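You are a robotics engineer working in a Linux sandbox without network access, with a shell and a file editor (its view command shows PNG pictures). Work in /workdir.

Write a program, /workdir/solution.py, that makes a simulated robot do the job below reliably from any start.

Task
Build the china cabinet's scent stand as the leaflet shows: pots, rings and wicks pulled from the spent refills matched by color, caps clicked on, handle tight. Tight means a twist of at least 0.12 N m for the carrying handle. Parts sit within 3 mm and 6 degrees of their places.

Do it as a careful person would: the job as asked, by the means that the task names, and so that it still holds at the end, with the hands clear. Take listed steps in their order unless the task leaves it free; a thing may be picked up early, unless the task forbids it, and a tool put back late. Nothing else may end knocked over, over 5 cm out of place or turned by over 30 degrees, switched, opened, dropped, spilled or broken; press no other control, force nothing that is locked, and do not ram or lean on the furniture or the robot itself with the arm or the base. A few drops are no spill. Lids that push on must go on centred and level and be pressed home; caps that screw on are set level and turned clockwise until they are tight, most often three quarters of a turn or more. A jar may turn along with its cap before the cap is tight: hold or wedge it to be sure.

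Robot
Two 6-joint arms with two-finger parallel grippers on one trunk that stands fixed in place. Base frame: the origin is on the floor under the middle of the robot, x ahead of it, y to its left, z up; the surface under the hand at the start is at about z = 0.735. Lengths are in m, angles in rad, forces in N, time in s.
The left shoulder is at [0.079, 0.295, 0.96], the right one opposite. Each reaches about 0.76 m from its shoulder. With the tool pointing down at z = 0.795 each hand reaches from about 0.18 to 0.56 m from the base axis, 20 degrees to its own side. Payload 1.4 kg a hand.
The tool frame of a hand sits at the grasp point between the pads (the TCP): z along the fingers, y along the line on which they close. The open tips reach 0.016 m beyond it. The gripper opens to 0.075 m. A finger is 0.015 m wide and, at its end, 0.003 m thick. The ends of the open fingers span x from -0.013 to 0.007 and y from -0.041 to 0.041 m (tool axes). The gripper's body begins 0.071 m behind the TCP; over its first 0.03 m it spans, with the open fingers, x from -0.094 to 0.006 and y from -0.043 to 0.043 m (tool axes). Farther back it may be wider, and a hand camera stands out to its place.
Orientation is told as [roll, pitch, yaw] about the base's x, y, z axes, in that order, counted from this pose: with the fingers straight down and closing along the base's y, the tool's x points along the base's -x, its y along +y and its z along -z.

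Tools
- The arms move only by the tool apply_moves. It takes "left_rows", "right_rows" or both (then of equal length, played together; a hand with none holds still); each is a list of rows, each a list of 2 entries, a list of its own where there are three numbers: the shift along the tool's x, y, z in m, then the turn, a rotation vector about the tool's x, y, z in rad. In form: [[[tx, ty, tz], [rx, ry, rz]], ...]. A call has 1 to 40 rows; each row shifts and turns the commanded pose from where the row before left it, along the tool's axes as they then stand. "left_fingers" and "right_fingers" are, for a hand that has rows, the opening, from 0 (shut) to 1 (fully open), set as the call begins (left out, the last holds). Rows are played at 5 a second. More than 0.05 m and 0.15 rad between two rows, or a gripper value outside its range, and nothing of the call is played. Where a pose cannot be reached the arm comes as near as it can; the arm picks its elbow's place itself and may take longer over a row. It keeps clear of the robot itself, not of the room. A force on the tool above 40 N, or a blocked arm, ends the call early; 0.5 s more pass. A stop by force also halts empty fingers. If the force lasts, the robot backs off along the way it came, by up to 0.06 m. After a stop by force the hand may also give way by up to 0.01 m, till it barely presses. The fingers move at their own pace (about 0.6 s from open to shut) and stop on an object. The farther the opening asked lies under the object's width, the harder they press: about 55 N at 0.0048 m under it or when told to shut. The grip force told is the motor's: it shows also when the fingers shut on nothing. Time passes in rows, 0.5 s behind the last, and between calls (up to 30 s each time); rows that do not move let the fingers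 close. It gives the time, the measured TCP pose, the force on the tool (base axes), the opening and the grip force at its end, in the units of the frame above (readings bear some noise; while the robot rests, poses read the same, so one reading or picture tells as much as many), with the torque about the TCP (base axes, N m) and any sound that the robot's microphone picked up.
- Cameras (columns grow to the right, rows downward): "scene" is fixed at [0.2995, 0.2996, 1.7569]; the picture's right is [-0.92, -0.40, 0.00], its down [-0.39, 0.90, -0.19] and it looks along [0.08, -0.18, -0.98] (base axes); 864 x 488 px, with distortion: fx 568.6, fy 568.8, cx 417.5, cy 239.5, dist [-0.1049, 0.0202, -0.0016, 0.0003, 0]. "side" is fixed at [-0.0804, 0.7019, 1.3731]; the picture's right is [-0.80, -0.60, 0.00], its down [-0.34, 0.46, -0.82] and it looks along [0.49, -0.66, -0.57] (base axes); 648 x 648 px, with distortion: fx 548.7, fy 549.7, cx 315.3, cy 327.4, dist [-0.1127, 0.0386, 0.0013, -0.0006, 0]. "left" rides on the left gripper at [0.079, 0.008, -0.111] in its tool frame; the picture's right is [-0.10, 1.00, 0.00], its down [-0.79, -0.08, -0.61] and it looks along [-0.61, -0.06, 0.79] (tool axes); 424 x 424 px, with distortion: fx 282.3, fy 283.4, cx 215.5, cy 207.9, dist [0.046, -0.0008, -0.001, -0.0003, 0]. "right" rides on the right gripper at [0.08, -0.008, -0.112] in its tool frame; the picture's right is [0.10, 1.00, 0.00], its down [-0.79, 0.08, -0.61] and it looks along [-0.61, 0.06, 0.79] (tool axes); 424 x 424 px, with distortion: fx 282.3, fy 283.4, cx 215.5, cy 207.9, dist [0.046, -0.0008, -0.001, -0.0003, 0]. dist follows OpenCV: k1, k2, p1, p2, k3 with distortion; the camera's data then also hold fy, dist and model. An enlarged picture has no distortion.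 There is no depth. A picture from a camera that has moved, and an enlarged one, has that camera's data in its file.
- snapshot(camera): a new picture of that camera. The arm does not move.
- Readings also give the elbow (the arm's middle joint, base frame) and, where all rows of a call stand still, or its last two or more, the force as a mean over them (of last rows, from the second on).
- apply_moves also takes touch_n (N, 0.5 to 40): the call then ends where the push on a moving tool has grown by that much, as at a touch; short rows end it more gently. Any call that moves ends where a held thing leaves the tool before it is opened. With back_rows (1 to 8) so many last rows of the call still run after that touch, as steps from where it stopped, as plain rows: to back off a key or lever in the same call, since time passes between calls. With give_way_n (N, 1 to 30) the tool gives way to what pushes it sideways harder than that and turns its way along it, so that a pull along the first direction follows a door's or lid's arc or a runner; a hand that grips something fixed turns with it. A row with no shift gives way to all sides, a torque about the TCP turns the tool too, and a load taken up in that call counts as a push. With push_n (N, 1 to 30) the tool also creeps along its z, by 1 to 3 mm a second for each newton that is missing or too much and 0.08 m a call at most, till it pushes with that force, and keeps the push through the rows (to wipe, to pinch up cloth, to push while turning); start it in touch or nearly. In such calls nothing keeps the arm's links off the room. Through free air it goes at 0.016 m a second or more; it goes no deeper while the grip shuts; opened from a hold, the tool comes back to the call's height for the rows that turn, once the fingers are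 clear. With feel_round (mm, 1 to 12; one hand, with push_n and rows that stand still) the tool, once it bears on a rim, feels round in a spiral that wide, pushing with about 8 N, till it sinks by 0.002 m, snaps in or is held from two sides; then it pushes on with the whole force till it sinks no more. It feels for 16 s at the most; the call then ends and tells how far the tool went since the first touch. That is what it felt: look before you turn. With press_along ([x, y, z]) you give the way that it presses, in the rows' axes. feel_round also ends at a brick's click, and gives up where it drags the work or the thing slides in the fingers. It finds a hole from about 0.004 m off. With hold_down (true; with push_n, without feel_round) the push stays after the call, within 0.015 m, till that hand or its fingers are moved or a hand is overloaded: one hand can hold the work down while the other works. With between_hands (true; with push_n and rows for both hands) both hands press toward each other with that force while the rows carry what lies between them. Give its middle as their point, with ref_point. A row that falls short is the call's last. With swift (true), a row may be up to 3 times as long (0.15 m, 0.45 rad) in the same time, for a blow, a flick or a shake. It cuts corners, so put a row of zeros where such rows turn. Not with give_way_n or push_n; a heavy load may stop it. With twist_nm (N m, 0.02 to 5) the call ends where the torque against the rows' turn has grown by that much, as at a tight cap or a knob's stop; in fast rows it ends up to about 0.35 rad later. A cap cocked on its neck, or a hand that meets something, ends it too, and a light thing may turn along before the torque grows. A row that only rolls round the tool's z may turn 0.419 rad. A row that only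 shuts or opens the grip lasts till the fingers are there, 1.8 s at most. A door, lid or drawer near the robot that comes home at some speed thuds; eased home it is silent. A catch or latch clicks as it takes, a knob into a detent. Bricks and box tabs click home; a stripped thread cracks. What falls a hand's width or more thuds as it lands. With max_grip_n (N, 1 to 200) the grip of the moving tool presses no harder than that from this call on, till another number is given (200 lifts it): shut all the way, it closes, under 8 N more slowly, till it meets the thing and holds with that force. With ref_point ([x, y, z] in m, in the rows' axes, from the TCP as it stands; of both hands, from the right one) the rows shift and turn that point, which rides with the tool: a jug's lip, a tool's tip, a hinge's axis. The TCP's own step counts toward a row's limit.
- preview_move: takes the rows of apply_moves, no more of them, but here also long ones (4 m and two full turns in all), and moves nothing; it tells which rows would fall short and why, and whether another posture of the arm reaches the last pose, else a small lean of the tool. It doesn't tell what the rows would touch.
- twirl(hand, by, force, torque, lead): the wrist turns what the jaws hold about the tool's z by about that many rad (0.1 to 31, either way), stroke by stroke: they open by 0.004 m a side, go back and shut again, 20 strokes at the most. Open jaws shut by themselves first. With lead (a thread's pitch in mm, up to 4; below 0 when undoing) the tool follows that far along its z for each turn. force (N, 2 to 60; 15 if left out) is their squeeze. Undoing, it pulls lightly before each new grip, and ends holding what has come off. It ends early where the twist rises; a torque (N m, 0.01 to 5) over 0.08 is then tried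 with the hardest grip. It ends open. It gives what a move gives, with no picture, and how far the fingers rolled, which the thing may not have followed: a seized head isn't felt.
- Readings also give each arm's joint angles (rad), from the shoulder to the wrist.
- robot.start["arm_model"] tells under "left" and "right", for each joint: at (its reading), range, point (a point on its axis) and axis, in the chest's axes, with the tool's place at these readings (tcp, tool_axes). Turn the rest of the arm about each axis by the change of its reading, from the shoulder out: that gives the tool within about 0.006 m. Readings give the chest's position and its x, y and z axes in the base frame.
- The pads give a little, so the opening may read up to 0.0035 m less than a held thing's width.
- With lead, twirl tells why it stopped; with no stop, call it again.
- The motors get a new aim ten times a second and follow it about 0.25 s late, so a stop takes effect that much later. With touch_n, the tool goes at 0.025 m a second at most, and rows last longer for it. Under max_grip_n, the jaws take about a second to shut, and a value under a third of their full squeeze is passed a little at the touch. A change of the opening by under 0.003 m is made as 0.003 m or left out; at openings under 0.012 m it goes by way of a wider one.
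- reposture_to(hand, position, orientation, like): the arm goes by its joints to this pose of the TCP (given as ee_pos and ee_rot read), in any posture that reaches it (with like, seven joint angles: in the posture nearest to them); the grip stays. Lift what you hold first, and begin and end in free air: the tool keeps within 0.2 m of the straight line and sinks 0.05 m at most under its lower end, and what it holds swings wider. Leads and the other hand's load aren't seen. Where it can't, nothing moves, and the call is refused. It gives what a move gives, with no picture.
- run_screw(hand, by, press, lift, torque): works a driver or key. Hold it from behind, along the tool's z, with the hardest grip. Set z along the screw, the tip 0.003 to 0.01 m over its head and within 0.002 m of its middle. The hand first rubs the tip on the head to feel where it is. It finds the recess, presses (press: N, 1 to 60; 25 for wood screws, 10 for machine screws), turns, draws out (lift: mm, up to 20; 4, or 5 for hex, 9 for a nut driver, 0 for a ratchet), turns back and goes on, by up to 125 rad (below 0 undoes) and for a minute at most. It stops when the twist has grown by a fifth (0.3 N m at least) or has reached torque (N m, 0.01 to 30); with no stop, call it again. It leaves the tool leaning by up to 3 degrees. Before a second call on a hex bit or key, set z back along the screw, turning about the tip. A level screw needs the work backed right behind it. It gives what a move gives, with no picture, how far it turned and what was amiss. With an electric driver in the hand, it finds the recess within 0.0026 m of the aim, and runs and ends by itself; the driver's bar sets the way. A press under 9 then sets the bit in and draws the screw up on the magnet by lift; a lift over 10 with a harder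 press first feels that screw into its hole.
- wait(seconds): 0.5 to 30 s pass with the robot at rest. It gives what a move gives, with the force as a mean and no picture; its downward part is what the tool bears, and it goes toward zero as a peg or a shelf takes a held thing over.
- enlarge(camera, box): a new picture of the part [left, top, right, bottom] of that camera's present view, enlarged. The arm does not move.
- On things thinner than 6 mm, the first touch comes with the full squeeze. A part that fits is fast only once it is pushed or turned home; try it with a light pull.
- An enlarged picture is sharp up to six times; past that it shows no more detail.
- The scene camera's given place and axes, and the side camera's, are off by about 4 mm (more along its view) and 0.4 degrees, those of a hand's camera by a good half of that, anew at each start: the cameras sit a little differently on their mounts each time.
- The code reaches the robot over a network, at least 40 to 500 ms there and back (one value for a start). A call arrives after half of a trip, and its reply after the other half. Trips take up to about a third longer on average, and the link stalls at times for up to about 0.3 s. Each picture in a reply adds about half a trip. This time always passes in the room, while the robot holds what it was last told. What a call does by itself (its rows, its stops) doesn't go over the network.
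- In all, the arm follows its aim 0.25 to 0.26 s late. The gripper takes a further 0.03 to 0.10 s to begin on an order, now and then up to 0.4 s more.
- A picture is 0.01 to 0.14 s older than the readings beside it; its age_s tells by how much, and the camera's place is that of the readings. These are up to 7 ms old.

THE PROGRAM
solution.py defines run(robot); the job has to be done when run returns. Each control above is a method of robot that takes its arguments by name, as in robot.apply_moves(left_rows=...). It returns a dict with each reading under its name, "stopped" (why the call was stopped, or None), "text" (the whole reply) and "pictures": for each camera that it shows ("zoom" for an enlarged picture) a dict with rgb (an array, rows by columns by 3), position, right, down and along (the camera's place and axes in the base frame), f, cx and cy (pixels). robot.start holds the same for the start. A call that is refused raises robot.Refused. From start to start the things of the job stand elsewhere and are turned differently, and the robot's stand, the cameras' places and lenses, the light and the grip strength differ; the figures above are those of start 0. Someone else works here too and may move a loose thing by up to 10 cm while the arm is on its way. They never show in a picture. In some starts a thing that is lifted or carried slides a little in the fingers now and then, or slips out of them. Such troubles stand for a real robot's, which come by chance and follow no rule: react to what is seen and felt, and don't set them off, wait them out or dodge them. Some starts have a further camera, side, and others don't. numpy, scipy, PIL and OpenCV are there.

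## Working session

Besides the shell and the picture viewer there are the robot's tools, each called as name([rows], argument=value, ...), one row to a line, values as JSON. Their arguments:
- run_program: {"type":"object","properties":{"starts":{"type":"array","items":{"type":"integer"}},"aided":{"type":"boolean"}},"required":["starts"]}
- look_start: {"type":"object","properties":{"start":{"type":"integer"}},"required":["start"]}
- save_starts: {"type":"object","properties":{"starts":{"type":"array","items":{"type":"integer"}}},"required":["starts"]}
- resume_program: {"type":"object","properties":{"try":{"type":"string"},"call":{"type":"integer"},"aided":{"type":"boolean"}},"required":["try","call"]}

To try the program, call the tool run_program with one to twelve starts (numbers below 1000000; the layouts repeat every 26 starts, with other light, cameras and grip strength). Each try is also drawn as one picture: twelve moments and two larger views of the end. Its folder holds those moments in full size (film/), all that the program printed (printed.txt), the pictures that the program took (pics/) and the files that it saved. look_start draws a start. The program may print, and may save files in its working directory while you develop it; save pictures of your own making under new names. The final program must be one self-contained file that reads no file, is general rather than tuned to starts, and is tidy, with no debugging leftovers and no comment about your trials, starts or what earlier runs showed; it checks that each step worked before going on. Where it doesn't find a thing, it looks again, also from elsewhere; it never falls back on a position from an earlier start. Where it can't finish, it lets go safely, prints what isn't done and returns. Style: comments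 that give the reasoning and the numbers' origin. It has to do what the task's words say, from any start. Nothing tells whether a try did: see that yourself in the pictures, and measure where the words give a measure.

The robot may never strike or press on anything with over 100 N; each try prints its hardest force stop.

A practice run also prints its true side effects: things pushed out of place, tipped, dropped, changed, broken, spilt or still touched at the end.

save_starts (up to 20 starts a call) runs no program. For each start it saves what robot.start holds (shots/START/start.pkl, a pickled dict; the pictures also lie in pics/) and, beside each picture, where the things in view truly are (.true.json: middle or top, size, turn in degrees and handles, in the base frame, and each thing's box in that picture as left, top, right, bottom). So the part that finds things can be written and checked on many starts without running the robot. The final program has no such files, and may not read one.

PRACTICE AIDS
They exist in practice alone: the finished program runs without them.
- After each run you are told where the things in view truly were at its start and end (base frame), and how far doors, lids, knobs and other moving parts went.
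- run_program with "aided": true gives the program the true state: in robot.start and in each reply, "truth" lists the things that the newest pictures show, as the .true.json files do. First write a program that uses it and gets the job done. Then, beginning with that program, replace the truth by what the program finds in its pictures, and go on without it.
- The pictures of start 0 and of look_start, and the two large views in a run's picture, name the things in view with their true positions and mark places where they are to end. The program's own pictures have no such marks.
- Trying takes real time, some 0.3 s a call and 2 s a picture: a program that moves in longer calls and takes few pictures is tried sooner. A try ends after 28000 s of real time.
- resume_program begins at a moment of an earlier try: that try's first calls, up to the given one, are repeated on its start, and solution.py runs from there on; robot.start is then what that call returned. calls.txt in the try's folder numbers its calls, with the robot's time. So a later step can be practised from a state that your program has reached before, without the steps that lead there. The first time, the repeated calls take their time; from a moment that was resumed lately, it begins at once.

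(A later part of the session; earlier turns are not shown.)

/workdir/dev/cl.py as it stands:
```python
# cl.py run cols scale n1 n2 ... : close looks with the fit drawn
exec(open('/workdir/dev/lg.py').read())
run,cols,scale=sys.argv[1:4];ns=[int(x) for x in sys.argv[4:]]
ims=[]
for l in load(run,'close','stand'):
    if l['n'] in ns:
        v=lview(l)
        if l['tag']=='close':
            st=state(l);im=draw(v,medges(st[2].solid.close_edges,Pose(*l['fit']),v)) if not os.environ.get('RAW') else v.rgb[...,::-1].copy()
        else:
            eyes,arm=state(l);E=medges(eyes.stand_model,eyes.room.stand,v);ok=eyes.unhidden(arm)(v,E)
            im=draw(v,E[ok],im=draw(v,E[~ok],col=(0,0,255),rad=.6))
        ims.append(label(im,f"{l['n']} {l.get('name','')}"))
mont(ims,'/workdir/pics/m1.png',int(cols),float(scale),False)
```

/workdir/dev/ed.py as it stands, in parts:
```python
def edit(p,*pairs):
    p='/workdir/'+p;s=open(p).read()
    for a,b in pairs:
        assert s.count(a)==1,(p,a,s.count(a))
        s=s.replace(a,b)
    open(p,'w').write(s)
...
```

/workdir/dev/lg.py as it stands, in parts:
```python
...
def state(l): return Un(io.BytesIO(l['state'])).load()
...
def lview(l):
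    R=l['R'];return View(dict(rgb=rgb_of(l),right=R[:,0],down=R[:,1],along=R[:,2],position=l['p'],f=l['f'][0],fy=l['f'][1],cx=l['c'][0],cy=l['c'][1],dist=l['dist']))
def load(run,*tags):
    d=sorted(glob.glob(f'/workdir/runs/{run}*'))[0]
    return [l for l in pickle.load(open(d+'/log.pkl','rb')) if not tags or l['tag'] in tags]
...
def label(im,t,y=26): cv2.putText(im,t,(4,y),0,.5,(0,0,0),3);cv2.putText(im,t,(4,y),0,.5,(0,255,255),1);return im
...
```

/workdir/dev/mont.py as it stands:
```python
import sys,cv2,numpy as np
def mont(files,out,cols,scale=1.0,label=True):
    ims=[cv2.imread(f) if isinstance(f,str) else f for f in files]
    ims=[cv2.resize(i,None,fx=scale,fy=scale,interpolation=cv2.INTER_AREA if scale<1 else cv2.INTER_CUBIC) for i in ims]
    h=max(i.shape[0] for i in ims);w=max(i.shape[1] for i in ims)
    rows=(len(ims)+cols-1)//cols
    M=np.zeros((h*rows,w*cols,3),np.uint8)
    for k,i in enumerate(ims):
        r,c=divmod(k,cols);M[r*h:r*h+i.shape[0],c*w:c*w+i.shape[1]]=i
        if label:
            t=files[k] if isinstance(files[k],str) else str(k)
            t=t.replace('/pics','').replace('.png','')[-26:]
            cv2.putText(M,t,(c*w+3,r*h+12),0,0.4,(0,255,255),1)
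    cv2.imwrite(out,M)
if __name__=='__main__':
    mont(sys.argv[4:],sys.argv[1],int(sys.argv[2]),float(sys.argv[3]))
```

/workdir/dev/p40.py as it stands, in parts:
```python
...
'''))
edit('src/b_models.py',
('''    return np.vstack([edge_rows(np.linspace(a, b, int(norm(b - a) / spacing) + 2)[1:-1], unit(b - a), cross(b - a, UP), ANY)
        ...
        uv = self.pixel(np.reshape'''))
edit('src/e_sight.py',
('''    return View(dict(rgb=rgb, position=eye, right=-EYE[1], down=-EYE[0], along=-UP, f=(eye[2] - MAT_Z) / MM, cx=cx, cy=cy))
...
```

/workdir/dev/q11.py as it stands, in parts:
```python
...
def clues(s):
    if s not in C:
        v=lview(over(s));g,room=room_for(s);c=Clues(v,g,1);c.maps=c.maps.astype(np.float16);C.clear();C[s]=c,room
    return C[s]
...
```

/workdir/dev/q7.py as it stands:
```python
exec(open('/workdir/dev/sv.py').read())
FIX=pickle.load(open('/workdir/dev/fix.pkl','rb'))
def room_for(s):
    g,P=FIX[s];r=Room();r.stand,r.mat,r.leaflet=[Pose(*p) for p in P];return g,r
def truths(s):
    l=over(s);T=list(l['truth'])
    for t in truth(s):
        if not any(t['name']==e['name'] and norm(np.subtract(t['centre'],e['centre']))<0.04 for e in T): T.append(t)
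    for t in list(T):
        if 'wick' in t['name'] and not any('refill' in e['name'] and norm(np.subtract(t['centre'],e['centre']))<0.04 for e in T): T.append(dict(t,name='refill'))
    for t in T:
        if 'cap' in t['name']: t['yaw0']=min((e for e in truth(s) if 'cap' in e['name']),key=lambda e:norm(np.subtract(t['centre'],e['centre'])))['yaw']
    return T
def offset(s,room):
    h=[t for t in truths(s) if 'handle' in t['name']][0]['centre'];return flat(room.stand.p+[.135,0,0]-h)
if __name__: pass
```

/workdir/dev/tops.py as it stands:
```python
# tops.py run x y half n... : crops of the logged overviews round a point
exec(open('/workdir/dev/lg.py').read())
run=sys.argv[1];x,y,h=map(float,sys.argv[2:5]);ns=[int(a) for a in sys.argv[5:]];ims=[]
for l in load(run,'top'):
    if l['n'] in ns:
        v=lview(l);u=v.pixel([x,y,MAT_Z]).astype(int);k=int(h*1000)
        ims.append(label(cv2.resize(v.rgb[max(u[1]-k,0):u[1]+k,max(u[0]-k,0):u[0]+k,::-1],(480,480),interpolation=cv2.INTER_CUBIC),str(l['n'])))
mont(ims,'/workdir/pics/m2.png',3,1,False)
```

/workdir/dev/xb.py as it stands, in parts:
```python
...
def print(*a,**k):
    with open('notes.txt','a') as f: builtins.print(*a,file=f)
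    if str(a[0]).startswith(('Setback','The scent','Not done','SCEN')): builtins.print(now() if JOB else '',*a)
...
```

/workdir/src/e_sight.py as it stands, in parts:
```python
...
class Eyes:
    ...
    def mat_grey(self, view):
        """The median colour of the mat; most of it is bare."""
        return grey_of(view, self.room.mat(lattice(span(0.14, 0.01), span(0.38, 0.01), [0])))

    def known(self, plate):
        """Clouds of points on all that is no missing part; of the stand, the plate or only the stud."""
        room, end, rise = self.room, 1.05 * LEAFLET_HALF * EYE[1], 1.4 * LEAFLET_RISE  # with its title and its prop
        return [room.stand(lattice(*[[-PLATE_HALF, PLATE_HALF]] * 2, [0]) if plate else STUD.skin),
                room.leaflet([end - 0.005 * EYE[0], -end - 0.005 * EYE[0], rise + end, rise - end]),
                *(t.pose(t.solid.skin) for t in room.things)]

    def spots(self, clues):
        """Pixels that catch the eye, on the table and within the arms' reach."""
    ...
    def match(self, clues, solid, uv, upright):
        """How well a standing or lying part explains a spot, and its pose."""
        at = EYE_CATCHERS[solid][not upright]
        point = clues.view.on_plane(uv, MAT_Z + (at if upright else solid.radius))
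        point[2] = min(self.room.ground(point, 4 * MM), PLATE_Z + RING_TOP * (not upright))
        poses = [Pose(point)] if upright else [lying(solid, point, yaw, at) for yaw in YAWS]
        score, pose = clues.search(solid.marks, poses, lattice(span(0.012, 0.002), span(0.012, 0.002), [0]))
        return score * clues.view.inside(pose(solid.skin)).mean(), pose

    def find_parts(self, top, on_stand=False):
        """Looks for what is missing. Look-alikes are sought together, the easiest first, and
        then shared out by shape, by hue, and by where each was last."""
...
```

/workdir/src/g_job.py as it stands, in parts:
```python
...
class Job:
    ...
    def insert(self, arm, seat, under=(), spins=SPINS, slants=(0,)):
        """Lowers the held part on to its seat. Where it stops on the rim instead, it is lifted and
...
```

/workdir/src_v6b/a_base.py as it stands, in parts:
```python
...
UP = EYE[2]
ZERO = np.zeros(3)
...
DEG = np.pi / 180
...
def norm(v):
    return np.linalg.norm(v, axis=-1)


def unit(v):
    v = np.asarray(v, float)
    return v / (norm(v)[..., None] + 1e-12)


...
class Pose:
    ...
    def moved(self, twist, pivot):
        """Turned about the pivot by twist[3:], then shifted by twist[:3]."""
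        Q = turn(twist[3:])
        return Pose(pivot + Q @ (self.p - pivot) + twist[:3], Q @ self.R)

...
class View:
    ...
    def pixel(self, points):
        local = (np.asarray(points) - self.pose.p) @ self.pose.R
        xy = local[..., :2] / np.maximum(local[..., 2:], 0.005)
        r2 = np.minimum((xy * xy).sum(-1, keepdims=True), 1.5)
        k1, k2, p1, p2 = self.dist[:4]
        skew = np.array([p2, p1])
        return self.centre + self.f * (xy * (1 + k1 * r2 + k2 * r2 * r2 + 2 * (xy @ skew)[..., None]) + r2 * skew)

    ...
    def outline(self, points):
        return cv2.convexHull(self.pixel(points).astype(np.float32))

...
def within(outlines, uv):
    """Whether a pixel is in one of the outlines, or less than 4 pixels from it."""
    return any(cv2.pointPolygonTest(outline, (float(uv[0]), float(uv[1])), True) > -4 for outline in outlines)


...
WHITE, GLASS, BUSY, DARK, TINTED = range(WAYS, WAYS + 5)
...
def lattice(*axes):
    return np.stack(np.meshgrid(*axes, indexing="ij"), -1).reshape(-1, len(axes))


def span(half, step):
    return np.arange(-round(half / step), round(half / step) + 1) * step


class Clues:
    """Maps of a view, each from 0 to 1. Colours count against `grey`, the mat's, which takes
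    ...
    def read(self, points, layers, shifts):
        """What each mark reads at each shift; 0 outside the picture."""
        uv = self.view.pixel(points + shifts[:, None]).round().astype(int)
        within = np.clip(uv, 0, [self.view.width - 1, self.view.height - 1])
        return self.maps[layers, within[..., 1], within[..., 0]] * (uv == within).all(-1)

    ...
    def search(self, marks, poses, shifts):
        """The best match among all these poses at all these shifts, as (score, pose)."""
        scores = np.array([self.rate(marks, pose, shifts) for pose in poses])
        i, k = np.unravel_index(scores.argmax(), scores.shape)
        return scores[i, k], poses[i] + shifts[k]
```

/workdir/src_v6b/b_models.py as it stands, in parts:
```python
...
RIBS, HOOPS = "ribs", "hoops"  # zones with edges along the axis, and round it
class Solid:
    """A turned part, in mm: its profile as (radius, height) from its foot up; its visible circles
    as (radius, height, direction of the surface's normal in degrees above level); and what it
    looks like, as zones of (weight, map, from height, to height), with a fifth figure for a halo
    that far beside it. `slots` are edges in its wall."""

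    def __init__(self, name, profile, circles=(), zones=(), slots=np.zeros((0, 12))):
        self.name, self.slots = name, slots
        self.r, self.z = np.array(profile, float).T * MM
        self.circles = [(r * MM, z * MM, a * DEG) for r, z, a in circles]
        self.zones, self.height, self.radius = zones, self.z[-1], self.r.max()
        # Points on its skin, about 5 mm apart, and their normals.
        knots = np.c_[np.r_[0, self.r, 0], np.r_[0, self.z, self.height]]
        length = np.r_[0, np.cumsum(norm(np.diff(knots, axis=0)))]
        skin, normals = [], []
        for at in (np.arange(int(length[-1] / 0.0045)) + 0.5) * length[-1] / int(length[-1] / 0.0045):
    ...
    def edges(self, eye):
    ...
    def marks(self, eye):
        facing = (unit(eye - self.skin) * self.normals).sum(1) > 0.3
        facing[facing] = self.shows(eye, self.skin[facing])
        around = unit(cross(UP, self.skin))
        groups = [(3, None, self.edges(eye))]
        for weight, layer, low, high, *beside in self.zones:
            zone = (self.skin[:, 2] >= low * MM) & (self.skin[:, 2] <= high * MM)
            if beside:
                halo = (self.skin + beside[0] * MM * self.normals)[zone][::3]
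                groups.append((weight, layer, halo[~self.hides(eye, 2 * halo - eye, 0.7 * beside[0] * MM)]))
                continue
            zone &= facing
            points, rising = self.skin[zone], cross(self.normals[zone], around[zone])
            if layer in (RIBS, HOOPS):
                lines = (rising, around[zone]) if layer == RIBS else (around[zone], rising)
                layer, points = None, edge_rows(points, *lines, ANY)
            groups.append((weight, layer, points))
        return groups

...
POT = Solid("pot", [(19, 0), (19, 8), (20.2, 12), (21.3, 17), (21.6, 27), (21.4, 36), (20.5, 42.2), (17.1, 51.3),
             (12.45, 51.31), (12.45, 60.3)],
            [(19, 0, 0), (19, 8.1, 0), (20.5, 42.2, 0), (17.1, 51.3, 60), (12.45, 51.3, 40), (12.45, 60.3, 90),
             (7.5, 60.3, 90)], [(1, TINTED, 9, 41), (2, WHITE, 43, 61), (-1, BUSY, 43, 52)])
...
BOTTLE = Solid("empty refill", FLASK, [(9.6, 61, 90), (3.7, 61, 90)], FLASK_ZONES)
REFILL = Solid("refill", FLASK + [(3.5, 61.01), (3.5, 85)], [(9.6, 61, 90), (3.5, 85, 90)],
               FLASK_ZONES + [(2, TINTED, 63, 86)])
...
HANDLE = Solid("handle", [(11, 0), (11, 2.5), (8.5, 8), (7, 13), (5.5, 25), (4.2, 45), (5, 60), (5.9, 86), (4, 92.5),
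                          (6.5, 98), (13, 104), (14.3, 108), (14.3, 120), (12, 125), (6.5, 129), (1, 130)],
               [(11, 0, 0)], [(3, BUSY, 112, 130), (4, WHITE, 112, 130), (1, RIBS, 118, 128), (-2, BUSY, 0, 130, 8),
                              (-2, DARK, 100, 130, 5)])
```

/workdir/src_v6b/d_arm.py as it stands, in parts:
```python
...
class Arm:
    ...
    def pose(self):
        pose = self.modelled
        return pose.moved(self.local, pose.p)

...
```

View /workdir/pics/m2.png

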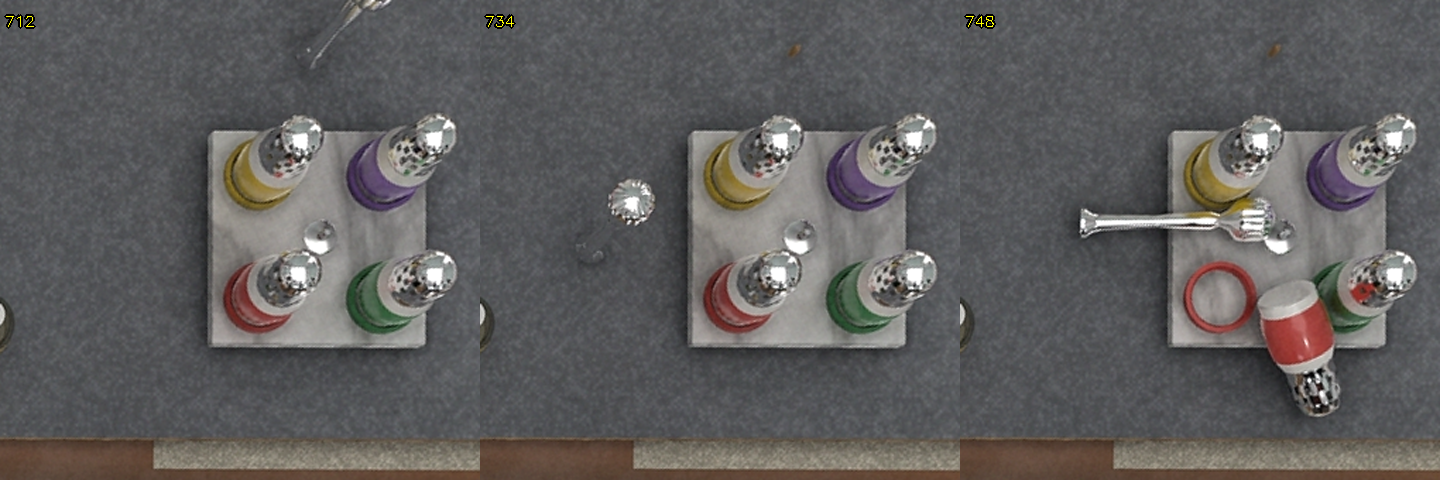

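View /workdir/pics/m1.png

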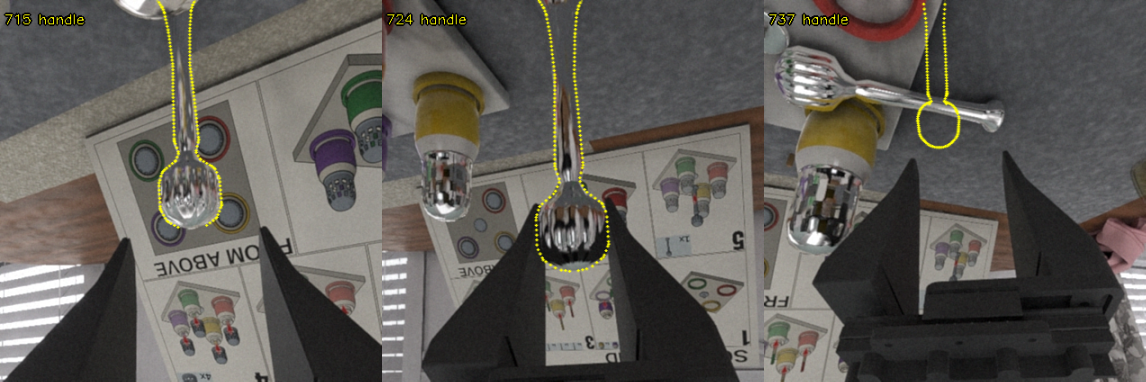

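```bash
cd /workdir; cat > dev/q41.py <<'E'
# standing against lying scores of the handle in logged overviews
exec(open('/workdir/dev/lg.py').read())
runs=sorted(d for p in sys.argv[1:] for d in glob.glob('/workdir/runs/'+p+'*'))
for d in runs:
    if not os.path.exists(d+'/log.pkl'): continue
    last=None
    for l in pickle.load(open(d+'/log.pkl','rb')):
        if l['tag']!='top' or not l['truth']: continue
        T=[t for t in l['truth'] if 'handle' in t['name']]
        if not T: continue
        t=T[0];key=tuple(np.round(t['centre'],2))
        try: eyes,=state(l)
        except Exception as e: continue
        H=[x for x in eyes.room.missing if x.solid is HANDLE]
        if not H or not H[0].away or key==last: continue
        last=key
        v=lview(l);clues=Clues(v,eyes.mat_grey(v),1);known=[v.outline(c) for c in eyes.known(False)]
        res=[]
        for uv in eyes.spots(clues):
            if within(known,uv): continue
            for up in (True,False):
                s,p=eyes.match(clues,HANDLE,uv,up);res.append((s,up,norm(p(UP*.065)-t['centre']),norm(p.p-H[0].pose.p)))
        res.sort(reverse=True)
        print(os.path.basename(d),l['n'],'true tilt',t['tilt'],'z',round(t['centre'][2],3),'exp up',H[0].upright,'|',' '.join(f"{'U' if u else 'L'}{s:.2f}/{e*1e3:.0f}/{x*1e3:.0f}" for s,u,e,x in res[:4]),flush=True)
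E
(OMP_NUM_THREADS=1 python3 dev/q41.py 038 037 > tmp/a.txt 2>&1 & OMP_NUM_THREADS=1 python3 dev/q41.py 034 031 030 032 033 > tmp/b.txt 2>&1; wait); cat tmp/a.txt tmp/b.txt | cut -c1-170
```

```text
038_start210 849 true tilt 0 z 0.808 exp up True | U0.76/6/40 L0.73/70/118 L0.73/70/117 L0.72/73/117
038_start217 737 true tilt 0 z 0.808 exp up True | U0.75/5/2 L0.73/60/98 L0.72/63/100 U0.71/5/3
038_start221 1028 true tilt 0 z 0.808 exp up True | U0.73/1/4 L0.73/105/142 U0.73/1/2 L0.72/98/140
038_start223 820 true tilt 0 z 0.808 exp up True | U0.81/2/6 U0.76/3/7 L0.74/67/115 L0.74/70/112
038_start228 734 true tilt 0 z 0.808 exp up True | L0.76/72/112 U0.74/3/9 L0.74/72/107 L0.74/84/129
038_start228 748 true tilt 80 z 0.765 exp up False | L0.78/19/120 L0.76/17/119 L0.75/21/125 L0.65/109/29
038_start233 781 true tilt 0 z 0.808 exp up True | U0.81/9/4 L0.78/85/122 U0.75/9/5 L0.75/78/127
031_start113 754 true tilt 0 z 0.808 exp up True | L0.75/51/74 L0.74/51/72 U0.73/6/3 U0.72/7/3
031_start119 820 true tilt 0 z 0.808 exp up True | U0.75/1/4 U0.75/1/3 L0.73/53/76 L0.72/78/111
031_start124 769 true tilt 0 z 0.808 exp up True | U0.77/10/9 U0.77/9/7 L0.76/53/77 L0.74/52/79
031_start129 787 true tilt 0 z 0.808 exp up True | U0.75/5/3 U0.74/5/5 U0.73/7/3 L0.72/94/136
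034_start58 59 true tilt 92 z 0.751 exp up True | L0.73/16/64 L0.72/14/72 L0.71/294/346 L0.71/294/346
034_start58 79 true tilt 92 z 0.751 exp up False | L0.72/334/349 L0.72/23/32 L0.71/105/128 L0.71/335/350
034_start58 100 true tilt 88 z 0.756 exp up False | L0.75/12/5 L0.71/268/289 L0.71/267/289 L0.71/16/4
034_start58 122 true tilt 88 z 0.756 exp up True | L0.74/16/18 L0.73/17/19 L0.72/189/143 L0.71/189/143
034_start58 138 true tilt 88 z 0.756 exp up False | L0.73/21/28 L0.72/195/141 L0.72/21/28 L0.71/196/142
034_start75 55 true tilt 92 z 0.751 exp up True | L0.72/129/152 L0.71/131/152 L0.70/236/336 L0.70/114/111
034_start75 76 true tilt 96 z 0.763 exp up False | L0.75/10/20 L0.75/10/20 L0.74/10/20 L0.73/306/200
034_start75 96 true tilt 97 z 0.763 exp up False | L0.72/294/202 L0.72/293/202 L0.72/11/35 L0.71/10/36
034_start75 116 true tilt 96 z 0.763 exp up False | L0.74/9/38 L0.74/10/38 L0.74/10/38 L0.72/297/198
034_start75 139 true tilt 0 z 0.808 exp up True | U0.80/9/15 U0.76/9/16 L0.74/63/111 L0.73/82/123
```

```bash
cd /workdir; awk -F'[][ ]+' '$2>=425 && $2<=612' runs/038_start221/notes.txt | grep -v -E 'check stand|stand (left|right)|press|above|lowered' | cut -c1-6,27-200 | head -50
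```

```text
[ 425    close right green empty refill held score 0.86 share 0.61/97 moved [-1.3 -0.1 -0.8] [ 0.1 -1.2 -0. ] est-true [ 1.  -2.5 -1.8] tilt 1.0/2 yaw -177/-72.0
[ 429  down right green empty refill [ 0.5426 -0.2842  0.743 ]
[ 437  survey loose 9 built 8 missing []
[ 437  plan cap right cost 1.9 at [ 0.6321 -0.2255  0.764 ] rest [ 0.431  -0.1006  0.764 ]
[ 440    close right cap  score 0.43 share 0.29/213 moved [0.5 3.1 1.5] [ 1.3 -0.3 -0.4] est-true [12.5  2.6  6.5] tilt 1.3/90 yaw -105/81.0
[ 452  survey loose 9 built 8 missing []
[ 452  plan cap right cost 1.9 at [ 0.6331 -0.2255  0.764 ] rest [ 0.431  -0.1006  0.764 ]
[ 455    close right cap  score 0.46 share 0.39/196 moved [-6.7  5.1 -1.6] [ 1.2  0.5 -2.9] est-true [6.4 4.6 3.4] tilt 1.3/90 yaw -69/81.0
[ 467  survey loose 9 built 8 missing []
[ 467  plan cap right cost 1.9 at [ 0.6321 -0.2265  0.764 ] rest [ 0.431  -0.1006  0.764 ]
[ 470    close right cap  score 0.43 share 0.32/201 moved [ 3.7 -0.5 -8.8] [ 0.6 -1.6  0.6] est-true [15.8 -2.  -3.8] tilt 1.7/90 yaw -158/81.0
[ 482  survey loose 9 built 8 missing []
[ 482  plan cap right cost 1.9 at [ 0.6321 -0.2255  0.764 ] rest [ 0.431  -0.1006  0.764 ]
[ 485    close right cap  score 0.56 share 0.37/213 moved [ 1.  -1.8 -3.3] [-0.1  0.1 -0.5] est-true [13.1 -2.3  1.7] tilt 0.1/90 yaw 57/81.0
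[ 497  survey loose 9 built 8 missing []
[ 497  plan cap right cost 2.0 at [ 0.6331 -0.2255  0.764 ] rest [ 0.431  -0.1006  0.764 ]
[ 500    close right cap  score 0.50 share 0.39/193 moved [-3.1 -1.8 -2.5] [ 0.3 -0.5 -3.9] est-true [10.  -2.3  2.5] tilt 0.6/90 yaw -151/81.0
[ 511  survey loose 9 built 8 missing []
[ 511  plan cap right cost 1.9 at [ 0.6321 -0.2255  0.764 ] rest [ 0.431  -0.1006  0.764 ]
[ 514    close right cap  score 0.45 share 0.32/193 moved [-3.6  3.7  0.3] [-0.1 -0.1  0.1] est-true [8.5 3.2 5.3] tilt 0.1/90 yaw 133/81.0
[ 526  survey loose 9 built 8 missing []
[ 526  plan cap left cost 0.6 at [0.6467 0.1792 0.764 ] rest None
[ 529    close left cap  score 0.80 share 0.83/207 moved [-3.2  2.  -0.4] [ 0.1  0.1 -4.5] est-true [-1.5  4.2 -0.4] tilt 0.1/0 yaw -23/0.0
[ 534  clasp left cap lean 33 w 0.0312
[ 538    close left cap held score 0.90 share 0.86/159 moved [ 0.7 -0.1  0.1] [0.  0.1 1.4] est-true [-0.8  3.   1.1] tilt 0.3/1 yaw 144/-11.0
[ 547    close left cap held score 0.92 share 0.81/156 moved [ 0.5 -0.1 -0. ] [-0.2 -0.6 -4.8] est-true [-0.   4.1  0.5] tilt 0.3/1 yaw -51/-12.0
[ 560    close left cap held score 0.93 share 0.85/158 moved [-0.3  0.1  0.1] [ 0.   0.2 -0.2] est-true [-2.   2.5 -0.6] tilt 0.8/1 yaw -33/-12.0
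[ 586  survey loose 8 built 9 missing []
[ 586  plan cap right cost 1.6 at [ 0.6321 -0.2255  0.764 ] rest None
[ 589    close right cap  score 0.42 share 0.31/207 moved [-0.5  0.1 -1.5] [-0.2  0.   3.2] est-true [11.6 -0.4  3.5] tilt 0.2/90 yaw 83/81.0
[ 601  survey loose 8 built 9 missing []
[ 601  plan cap right cost 1.6 at [ 0.6321 -0.2255  0.764 ] rest None
[ 604    close right cap  score 0.47 share 0.34/206 moved [-1.4  6.7 -1.8] [ 0.3 -0.5 -0.8] est-true [10.7  6.2  3.2] tilt 0.6/90 yaw -152/81.0
```

```bash
cd /workdir; for r in 203 223 210; do echo == $r; grep -B4 'not where' runs/038_start$r/notes.txt | grep -E 'close|plan' | cut -c1-6,27-200; done; grep -A12 'held thing left' runs/038_start233/notes.txt | tail -13 | cut -c1-6,27-190 | head -5; for r in 233 210; do grep -B4 'held thing left' runs/038_start$r/notes.txt | tail -5| cut -c1-6,27-170; done
python3 dev/tops.py 038_start221 0.62 -0.22 0.06 437; cp pics/m2.png pics/m3.png; python3 dev/tops.py 038_start210 0.44 -0.15 0.14 124 143; cp pics/m2.png pics/m5.png;  python3 dev/cl.py 038_start210 3 1.0 127 146 165; cp pics/m1.png pics/m6.png; python3 dev/cl.py 038_start221 3 1.0 440; python3 - <<'E'
import cv2,numpy as np
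ims=[cv2.imread(f'/workdir/pics/{n}.png') for n in ('m3','m1','m5','m6')]
ims[0]=ims[0][:,:480];ims[1]=ims[1][:,:424]
f=lambda i:cv2.resize(i,None,fx=340/i.shape[0],fy=340/i.shape[0])
a=np.hstack([f(ims[0]),f(ims[1])]);rows=[a,f(ims[2]),f(ims[3])];w=max(r.shape[1] for r in rows)
cv2.imwrite('/workdir/pics/m4.png',np.vstack([np.pad(r,((0,0),(0,w-r.shape[1]),(0,0))) for r in rows]))
E
```

```text
== 203
[ 493  plan cap left cost 1.7 at [ 0.5279 -0.1677  0.7594] rest [0.4736 0.2527 0.7691]
[ 496    close left cap  score 0.25 share 0.18/190 moved [-3.8 -0.2 -1. ] [  0.9   0.1 -15.1] est-true [-23.  -58.9  -0.6] tilt 89.2/90 yaw 120/-35.0
[ 497    close left cap  score 0.30 share 0.33/170 moved [14.   7.4 11.6] [ 5.4  6.9 23.3] est-true [ -5.1 -51.4  12. ] tilt 81.3/90 yaw 158/-35.0
[ 498    close left cap  score 0.32 share 0.29/136 moved [-1.6 -5.  -0.9] [ 0.9  0.2 -1.8] est-true [-20.7 -63.8  -0.5] tilt 90.8/90 yaw -47/-35.0
== 223
[ 435  plan cap right cost 1.9 at [ 0.5587 -0.23    0.7594] rest [ 0.3741 -0.0681  0.7691]
[ 438    close right cap  score 0.86 share 0.00/0 moved [-0.  0.  0.] [0. 0. 0.] est-true [-1.3  7.   0.4] tilt 90.0/90 yaw -150/-59.0
[ 439    close right cap  score 0.88 share 0.45/33 moved [  8.2 -13.7   2.4] [ 0.7 -5.1 -0.1] est-true [ 6.9 -6.6  2.8] tilt 94.8/90 yaw -150/-59.0
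[ 440    close right cap  score 0.00 share 0.00/0 moved [0. 0. 0.] [0. 0. 0.] est-true [-1.3  7.   0.4] tilt 90.0/90 yaw 30/-59.0
[ 468  plan cap right cost 1.9 at [ 0.3785 -0.0711  0.7594] rest [ 0.3743 -0.0757  0.7681]
[ 471    close right cap  score 0.14 share 0.03/207 moved [ 0.4  0.1 -0.3] [-1.2  0.5 -1.7] est-true [-92.1  91.    0.1] tilt 90.8/90 yaw 118/-63.0
[ 472    close right cap  score 0.14 share 0.04/198 moved [-4.1  1.8 -1.7] [-8.6 -6.6  0.1] est-true [-96.6  92.7  -1.3] tilt 100.8/90 yaw 120/-63.0
[ 473    close right cap  score 0.14 share 0.02/233 moved [ 2.2  1.1 -0. ] [-0.7  1.1 -1.5] est-true [-90.3  91.9   0.4] tilt 89.9/90 yaw -62/-63.0
== 210
[ 123  plan red pot left cost 1.8 at [ 0.3932 -0.0884  0.7878] rest [0.3337 0.0657 0.7771]
[ 126    close left red pot  score 0.41 share 0.32/209 moved [ 1.3 12.3  2.1] [-0.2  0.  -3.2] est-true [ 7.5 19.9  7.9] tilt 90.2/99 yaw 87/130.0
[ 127    close left red pot  score 0.42 share 0.40/210 moved [-0.3  0.9 -4.1] [  6.1   0.  -13. ] est-true [6.  8.5 1.7] tilt 83.9/99 yaw 77/130.0
[ 142  plan red pot left cost 1.8 at [ 0.3932 -0.0884  0.7878] rest [0.3337 0.0657 0.7771]
[ 145    close left red pot  score 0.39 share 0.30/226 moved [-0.8  0.9 -2.7] [ -1.    0.3 -14.6] est-true [5.4 8.5 3.1] tilt 91.0/99 yaw 75/130.0
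[ 146    close left red pot  score 0.40 share 0.38/210 moved [-0.5  0.3 -4.2] [  6.1  -0.  -12.9] est-true [5.8 7.9 1.6] tilt 84.0/99 yaw 77/130.0
[ 161  plan red pot left cost 1.4 at [ 0.3922 -0.0894  0.7878] rest [0.3343 0.0664 0.7646]
[ 164    close left red pot  score 0.46 share 0.31/224 moved [ 0.9  2.8 -3.6] [  2.5  -0.5 -12.1] est-true [6.1 9.4 2.2] tilt 87.4/99 yaw 78/130.0
[ 165    close left red pot  score 0.54 share 0.32/220 moved [ 0.9  4.8 -3.6] [ 9.2 -0.  -9.2] est-true [ 6.2 11.4  2.2] tilt 80.9/99 yaw 81/130.0
Setbacped: stopped in row 4 (left hand): the held thing left the tool; the commanded pose is now the measured one.
[ 798  check stand share 0.71/459 [ 1.  -0.7] 0.0
[ 798  survey loose 5 built 12 missing []
[ 798  plan handle left cost 0.0 at [0.4657 0.1868 0.808 ] rest None
[ 801    close left handle  score 0.68 share 0.56/189 moved [-2.2  2.5 -0.1] [ 0.2 -0.1  0. ] est-true [-6.5 -5.7 -0.1] tilt 0.2/0 yaw -125/6.0
[ 781  plan handle left cost 0.0 at [0.4684 0.1877 0.808 ] rest None
[ 784    close left handle  score 0.70 share 0.61/184 moved [-3.1  3.6 -0.3] [ 0.2 -0.1 -0. ] est-true [-6.7 -4.7 -0.3] tilt 0.2/0 yaw -123/11.0
[ 787  clasp left handle lean 20 w 0.0278
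[ 788  STOP left [-0.225   0.522   1.506   0.826   0.0488  0.052 ] 4 [-0.2213  0.5097  1.5281  0.8123  0.0526  0.0494] ['stopped in row 4 (left hand):
Setbacped: stopped in row 4 (left hand): the held thing left the tool; the commanded pose is now the measured one.
[ 830  plan handle right cost 0.1 at [ 0.5686 -0.0525  0.808 ] rest None
[ 833    close right handle  score 0.85 share 0.73/198 moved [0.5 0.4 0.1] [-0.2  0.5 -0. ] est-true [4.  0.9 0.1] tilt 0.5/0 yaw 26/0.0
[ 839  clasp right handle lean 27 w 0.0274
[ 840  STOP right [ 0.452   0.941   0.813   0.873  -0.0158  0.045 ] 4 [ 0.4539  0.9467  0.7868  0.8966 -0.0164  0.0477] ['stopped in row 4 (right hand
Setbacpped: stopped in row 4 (right hand): the held thing left the tool; the commanded pose is now the measured one.Traceback (most recent call last):
  File "/workdir/dev/tops.py", line 8, in <module>
    mont(ims,'/workdir/pics/m2.png',3,1,False)
    ~~~~^^^^^^^^^^^^^^^^^^^^^^^^^^^^^^^^^^^^^^
  File "/workdir/dev/mont.py", line 5, in mont
    h=max(i.shape[0] for i in ims);w=max(i.shape[1] for i in ims)
ValueError: max() iterable argument is empty
```

View /workdir/pics/m4.png

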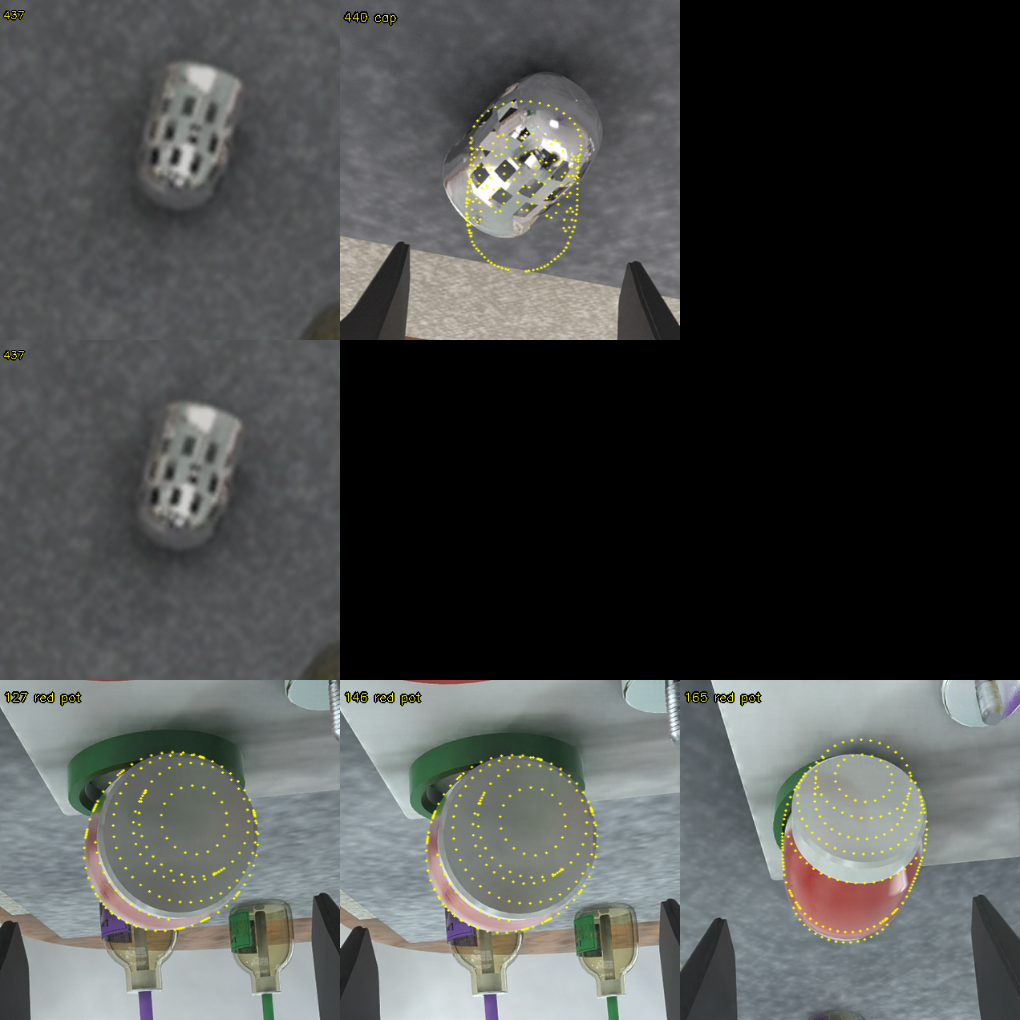

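```bash
cd /workdir; ls dev | tr '\n' ' '; echo; cat dev/e35.py; cat dev/e34.py 2>/dev/null | head -60; cat dev/q12.py; cat dev/q31.py
```

```text
aid.py b.sh base.py cal.pkl cl.py e1.py e10.py e11.py e12.py e2.py e3.py e30.py e31.py e32.py e33.py e34.py e35.py e4.py e5.py e6.py e7.py e8.py e9.py ed.py final_a.py fix.pkl full.py g1.py g2.py g3.py kin.py lay.py lg.py mock.py mont.py ov.py overs.pkl p1.py p10.py p2.py p3.py p4.py p40.py p5.py p6.py p7.py p8.py p9.py parts.pkl q1.py q10.py q11.py q12.py q13.py q14.py q15.py q16.py q2.py q20.py q3.py q30.py q31.py q32.py q33.py q34.py q35.py q36.py q37.py q38.py q4.py q40.py q41.py q5.py q6.py q7.py q8.py q9.py rc.py show.py sv.py tidy.py tops.py v2.py vis.py way104.pkl xb.py 
import os
def scenario(tag,n):
    for i in range(99):
        try: os.mkdir(f'/workdir/tmp/{tag}_{i}');return i%n
        except FileExistsError: pass
def with_faults(robot,steps,drops=(),secret=False):
    drops=list(drops);follow=Arm.follow
    def faulty(arm,way,pace=1.0):
        if arm.thing and drops and arm.thing.solid is drops[0][0] and not arm.other.thing is arm.thing:
            _,share=drops.pop(0);print(now(),'FAULT: dropping',arm.thing)
            n=max(2,min(int(share*len(way)),len(way)-4));follow(arm,way[:n],pace);thing=arm.thing;arm.thing=None
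            play=arm.play;arm.play=lambda aims,**k: play(aims,0.06);follow(arm,way[n-1:n+3],1);del arm.play
            arm.thing=thing;arm.grip(0)
        follow(arm,way,pace)
    Arm.follow=faulty
    pull=Job.pull_wick;todo=[1]*secret
    def pull2(job,arm):
        refill,held=arm.thing,arm.held
        pull(job,arm)
        if todo:
            todo.pop();print(now(),'FAULT: bottle off in secret');h=arm.other;h.thing=None;h.grip(.075)
            refill.solid=REFILL;arm.thing,arm.held,arm.errand=refill,held,job.pull_wick
            raise Trouble('fake')
    Job.pull_wick=pull2
    undone=Job.undone
    Job.undone=lambda job:[u for u in undone(job) if u in steps or u[0] is BOTTLE]
    LIMIT[:]=[420,1500]
    run_job(robot)
def main(robot):
    k=scenario('c',4);print('SCENARIO',k)
    def both(c): return [(POT,c),(WICK,c)]
    with_faults(robot,*[(both('yellow'),[],True),(both('green'),[],True),(both('purple'),[(REFILL,.55)]),(both('red'),[(REFILL,.3)])][k])
def main(robot):
    import glob
    class U2(pickle.Unpickler):
        def persistent_load(s,k): return SOLIDS.get(k)
        def find_class(s,m,n):
            if n in globals() and not m.startswith(('numpy','builtins','copyreg','collections','scipy')): return globals()[n]
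            return super().find_class(m,n)
    L=[l for l in pickle.load(open('/workdir/runs/031_start123/log.pkl','rb')) if l['n']==235 and l['tag']=='close'][0]
    eyes,helper,refill,expected=U2(io.BytesIO(L['state'])).load()[:4]
    arm=helper.other
    job=Job.__new__(Job);job.arms=eyes.arms;job.room=eyes.room;job.eyes=eyes;job.robot=robot;JOB[:]=[job]
    eyes.robot=arm.robot=helper.robot=robot
    def show(tag):
        st(helper,tag);print('   left F',arm.force,'pos',arm.read.p,'w',arm.width,'right',helper.read.p)
        print('   ',tr(robot,'lilac'))
        keep(tag+'L',arm.look());keep(tag+'R',helper.look());fixed_zoom(robot,'side',arm.pose.p,.13,tag+'S')
    robot.start['pictures']['side']=robot.snapshot(camera='side')['pictures']['side']
    helper.call('wait',seconds=.5)
    show('start')
    mine,theirs=job.plan_meeting(arm,arm.held)
    side_grip=(mine@arm.held).inv()@theirs
    refill.pose=expected+(Pose(*L['fit'])(side_grip.p)-expected(side_grip.p))
    tool=refill.pose@side_grip
    print('side grip',side_grip.p,side_grip.z,'held',arm.held.p,arm.held.z)
    helper.go(tool.back(.025));show('25')
    helper.go(tool,.01);show('0')
    helper.settle(tool,1*MM,tries=3);show('settled')
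    helper.grip(0);show('gripped')
exec(open('/workdir/dev/q7.py').read().split("if __name__")[0])
SOL=dict(POT=POT,BOTTLE=BOTTLE,REFILL=REFILL,WICK=WICK,CAP=CAP,HANDLE=HANDLE)
sname=lambda s:[k for k,v in SOL.items() if v is s][0]
N=[]
def note(tag,*a):
    if tag=='found': N.append((sname(a[0]),a[1]))
OUT={}
for s in (map(int,sys.argv[1:]) if sys.argv[1:] else range(26)):
    v=lview(over(s));g,room=room_for(s);e=Eyes(None,room,[__import__("types").SimpleNamespace(base=np.array([.06,y,.96])) for y in (.3,-.3)]);t0=time.time();N.clear();e.find_parts(v);off=offset(s,room);T=truths(s);bad=[];worst=0
    for t in room.loose:
        key={POT:f'{t.colour} scent',REFILL:f'{t.colour} wick',CAP:'cap',HANDLE:'handle'}[t.solid]
        d,m=min(((norm((t.middle-off-m['centre'])[:2]),m) for m in T if key in m['name']),key=lambda x:x[0]);worst=max(worst,d)
        if d>0.008 or t.upright!=(m['tilt']<45): bad.append((key,round(d*1e3),t.upright))
    print(s,round(time.time()-t0,1),'missing',[sname(t.solid) for t in room.missing],bad,round(worst*1e3,1),[(n[0],round(float(x),2)) for n,x in N[8:]])
    OUT[s]=[(sname(t.solid),t.colour,t.pose.p,t.pose.R) for t in room.loose]
if len(OUT)==26: pickle.dump(OUT,open('/workdir/dev/parts.pkl','wb'))
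exec(open('/workdir/dev/lg.py').read())
import time
run,n=sys.argv[1],int(sys.argv[2])
ls=load(run,'top');print([l['n'] for l in ls])
l=[l for l in ls if l['n']>=n][0]
eyes,=state(l);top=lview(l);eyes.find_parts(top)
room=eyes.room
im=None
for t in room.things:
    print(t,t.pose.p,t.pose.z,t.away,t.home and t.home.p)
    im=draw(top,medges(t.solid.edges,t.pose,top),1,im,rad=.6)
cv2.imwrite('pics/m1.png',im[150:700])
for t in l['truth'] or []: print(t['name'],t['centre'],t['tilt'],t['yaw'])
```

```bash
cd /workdir; cat > dev/q42.py <<'E'
# collects overviews with the handle's truth; shows the lying ones
exec(open('/workdir/dev/lg.py').read())
S=[];ims=[]
for d in sorted(d for p in sys.argv[1:] for d in glob.glob('/workdir/runs/'+p+'*')):
    if not os.path.exists(d+'/log.pkl'): continue
    last=None
    for l in pickle.load(open(d+'/log.pkl','rb')):
        if l['tag']!='top' or not l.get('truth'): continue
        T=[t for t in l['truth'] if 'handle' in t['name']]
        if not T: continue
        t=T[0];key=tuple(np.round(t['centre'],2))
        if key==last or t['centre'][2]>.815: continue
        last=key
        try: state(l)
        except Exception: continue
        S.append((os.path.basename(d),l,t))
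        if t['tilt']>45:
            v=lview(l);u=v.pixel(t['centre']).astype(int);k=85
            ims.append(label(cv2.resize(v.rgb[max(u[1]-k,0):u[1]+k,max(u[0]-k,0):u[0]+k,::-1],(340,340),interpolation=cv2.INTER_CUBIC),d[-11:]+f" {l['n']}"))
pickle.dump(S,open('/tmp/handles.pkl','wb'));print(len(S),len(ims))
mont(ims[:16],'/workdir/pics/m2.png',4,1,False)
E
python3 dev/q42.py 02 03
```

```text
82 11
```

View /workdir/pics/m2.png

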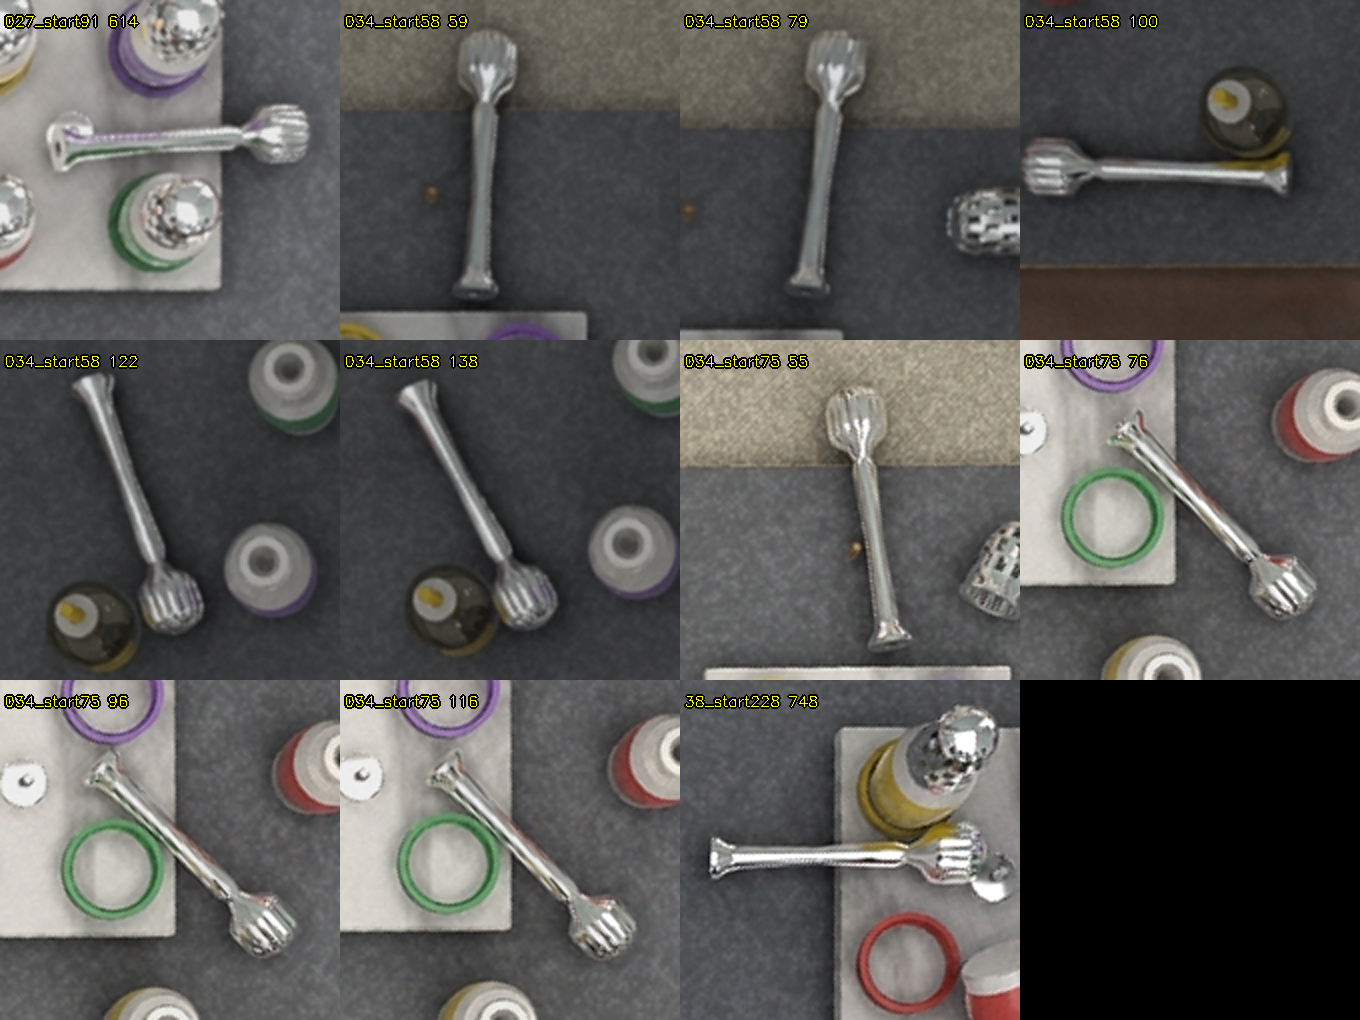

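```bash
cd /workdir; python3 - <<'E'
import sys;sys.path.insert(0,'dev')
from ed import *
edit('src/b_models.py',
('''    that far beside it. `slots` are edges in its wall."""

    def __init__(self, name, profile, circles=(), zones=(), slots=np.zeros((0, 12))):
        self.name, self.slots = name, slots''','''    that far beside it. `flanks` are zones that show only from the side; `slots` are edges in its wall."""

    def __init__(self, name, profile, circles=(), zones=(), slots=np.zeros((0, 12)), flanks=()):
        self.name, self.slots, self.flanks = name, slots, flanks'''),
('''        groups = [(3, None, self.edges(eye))]
        for weight, layer, low, high, *beside in self.zones:''','''        groups, sideways = [(3, None, self.edges(eye))], abs(unit(eye)[2]) < 0.7
        for weight, layer, low, high, *beside in (*self.zones, *self.flanks * int(sideways)):'''),
('''                              (-2, DARK, 100, 130, 5)])''','''                              (-2, DARK, 100, 130, 5)],
               # Standing, its stem mirrors the mat and all but vanishes; lying, it mirrors the ceiling.
               flanks=[(4, WHITE, 0, 50), (2, WHITE, 50, 90), (3, RIBS, 10, 90)])'''))
edit('src/e_sight.py',
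('''        score, pose = clues.search(solid.marks, poses, lattice(span(0.012, 0.002), span(0.012, 0.002), [0]))
''','''        score, pose = clues.search(solid.marks, poses, lattice(span(0.012, 0.002), span(0.012, 0.002), [0]))
        if not upright and solid.height > 0.07:  # a long part needs finer turns
            poses = [pose.moved(np.r_[ZERO, UP * yaw], pose(UP * at)) for yaw in span(10 * DEG, 2 * DEG)]
            score, pose = clues.search(solid.marks, poses, lattice(span(0.008, 0.002), span(0.008, 0.002), [0]))
'''))
E
cat > dev/q43.py <<'E'
exec(open('/workdir/dev/lg.py').read())
S=pickle.load(open('/tmp/handles.pkl','rb'));k,m=int(sys.argv[1]),int(sys.argv[2])
S=[s for s in S if s[2]['tilt']>45]+[s for s in S if s[2]['tilt']<=45 and s[1]['n']>100][-16:]
for d,l,t in S[k::m]:
    eyes,=state(l)
    for a in eyes.arms: a.base=getattr(a,'base',None)
    v=lview(l);clues=Clues(v,eyes.mat_grey(v),1);known=[v.outline(c) for c in eyes.known(False)]
    known+=[v.outline(x.pose(x.solid.skin)) for x in eyes.room.missing if x.pose and x.solid in (POT,REFILL,BOTTLE) and not x.away]
    res=[]
    for uv in eyes.spots(clues):
        if within(known,uv): continue
        for up in (True,False):
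            r=eyes.match(clues,HANDLE,uv,up);s,p=r[-2:];res.append((s,up,norm(p(UP*.065)-t['centre'])))
    best=lambda f:max([r for r in res if f(r)],default=(0,0,0))
    right=best(lambda r:r[1]==(t['tilt']<45) and r[2]<.025)
    print(d,l['n'],'L' if t['tilt']>45 else 'U',f"right {right[0]:.2f} ({right[2]*1e3:.0f}mm) wrong U {best(lambda r:r[1] and not (t['tilt']<45 and r[2]<.025))[0]:.2f} wrong L {best(lambda r:not r[1] and not (t['tilt']>45 and r[2]<.025))[0]:.2f}",flush=True)
E
(for k in 0 1; do OMP_NUM_THREADS=1 python3 dev/q43.py $k 2 > tmp/a$k.txt 2>&1 & done; wait); cat tmp/a0.txt tmp/a1.txt | sort -k3,3 -s
```

```text
                                                                                                                            ^^^^^^
034_start58 59 L right 0.75 (15mm) wrong U 0.67 wrong L 0.66
034_start58 100 L right 0.74 (14mm) wrong U 0.65 wrong L 0.60
034_start58 138 L right 0.76 (20mm) wrong U 0.65 wrong L 0.61
034_start75 76 L right 0.78 (10mm) wrong U 0.64 wrong L 0.68
034_start75 116 L right 0.79 (9mm) wrong U 0.63 wrong L 0.68
028_start117 738 U right 0.76 (8mm) wrong U 0.45 wrong L 0.58
031_start119 820 U right 0.75 (1mm) wrong U 0.40 wrong L 0.46
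031_start129 787 U right 0.75 (5mm) wrong U 0.46 wrong L 0.56
038_start217 737 U right 0.75 (5mm) wrong U 0.43 wrong L 0.52
038_start223 820 U right 0.81 (2mm) wrong U 0.35 wrong L 0.56
038_start233 781 U right 0.81 (9mm) wrong U 0.44 wrong L 0.64
  File "/workdir/dev/q43.py", line 8, in <module>
AttributeError: 'Thing' object has no attribute 'away'
Traceback (most recent call last):
```

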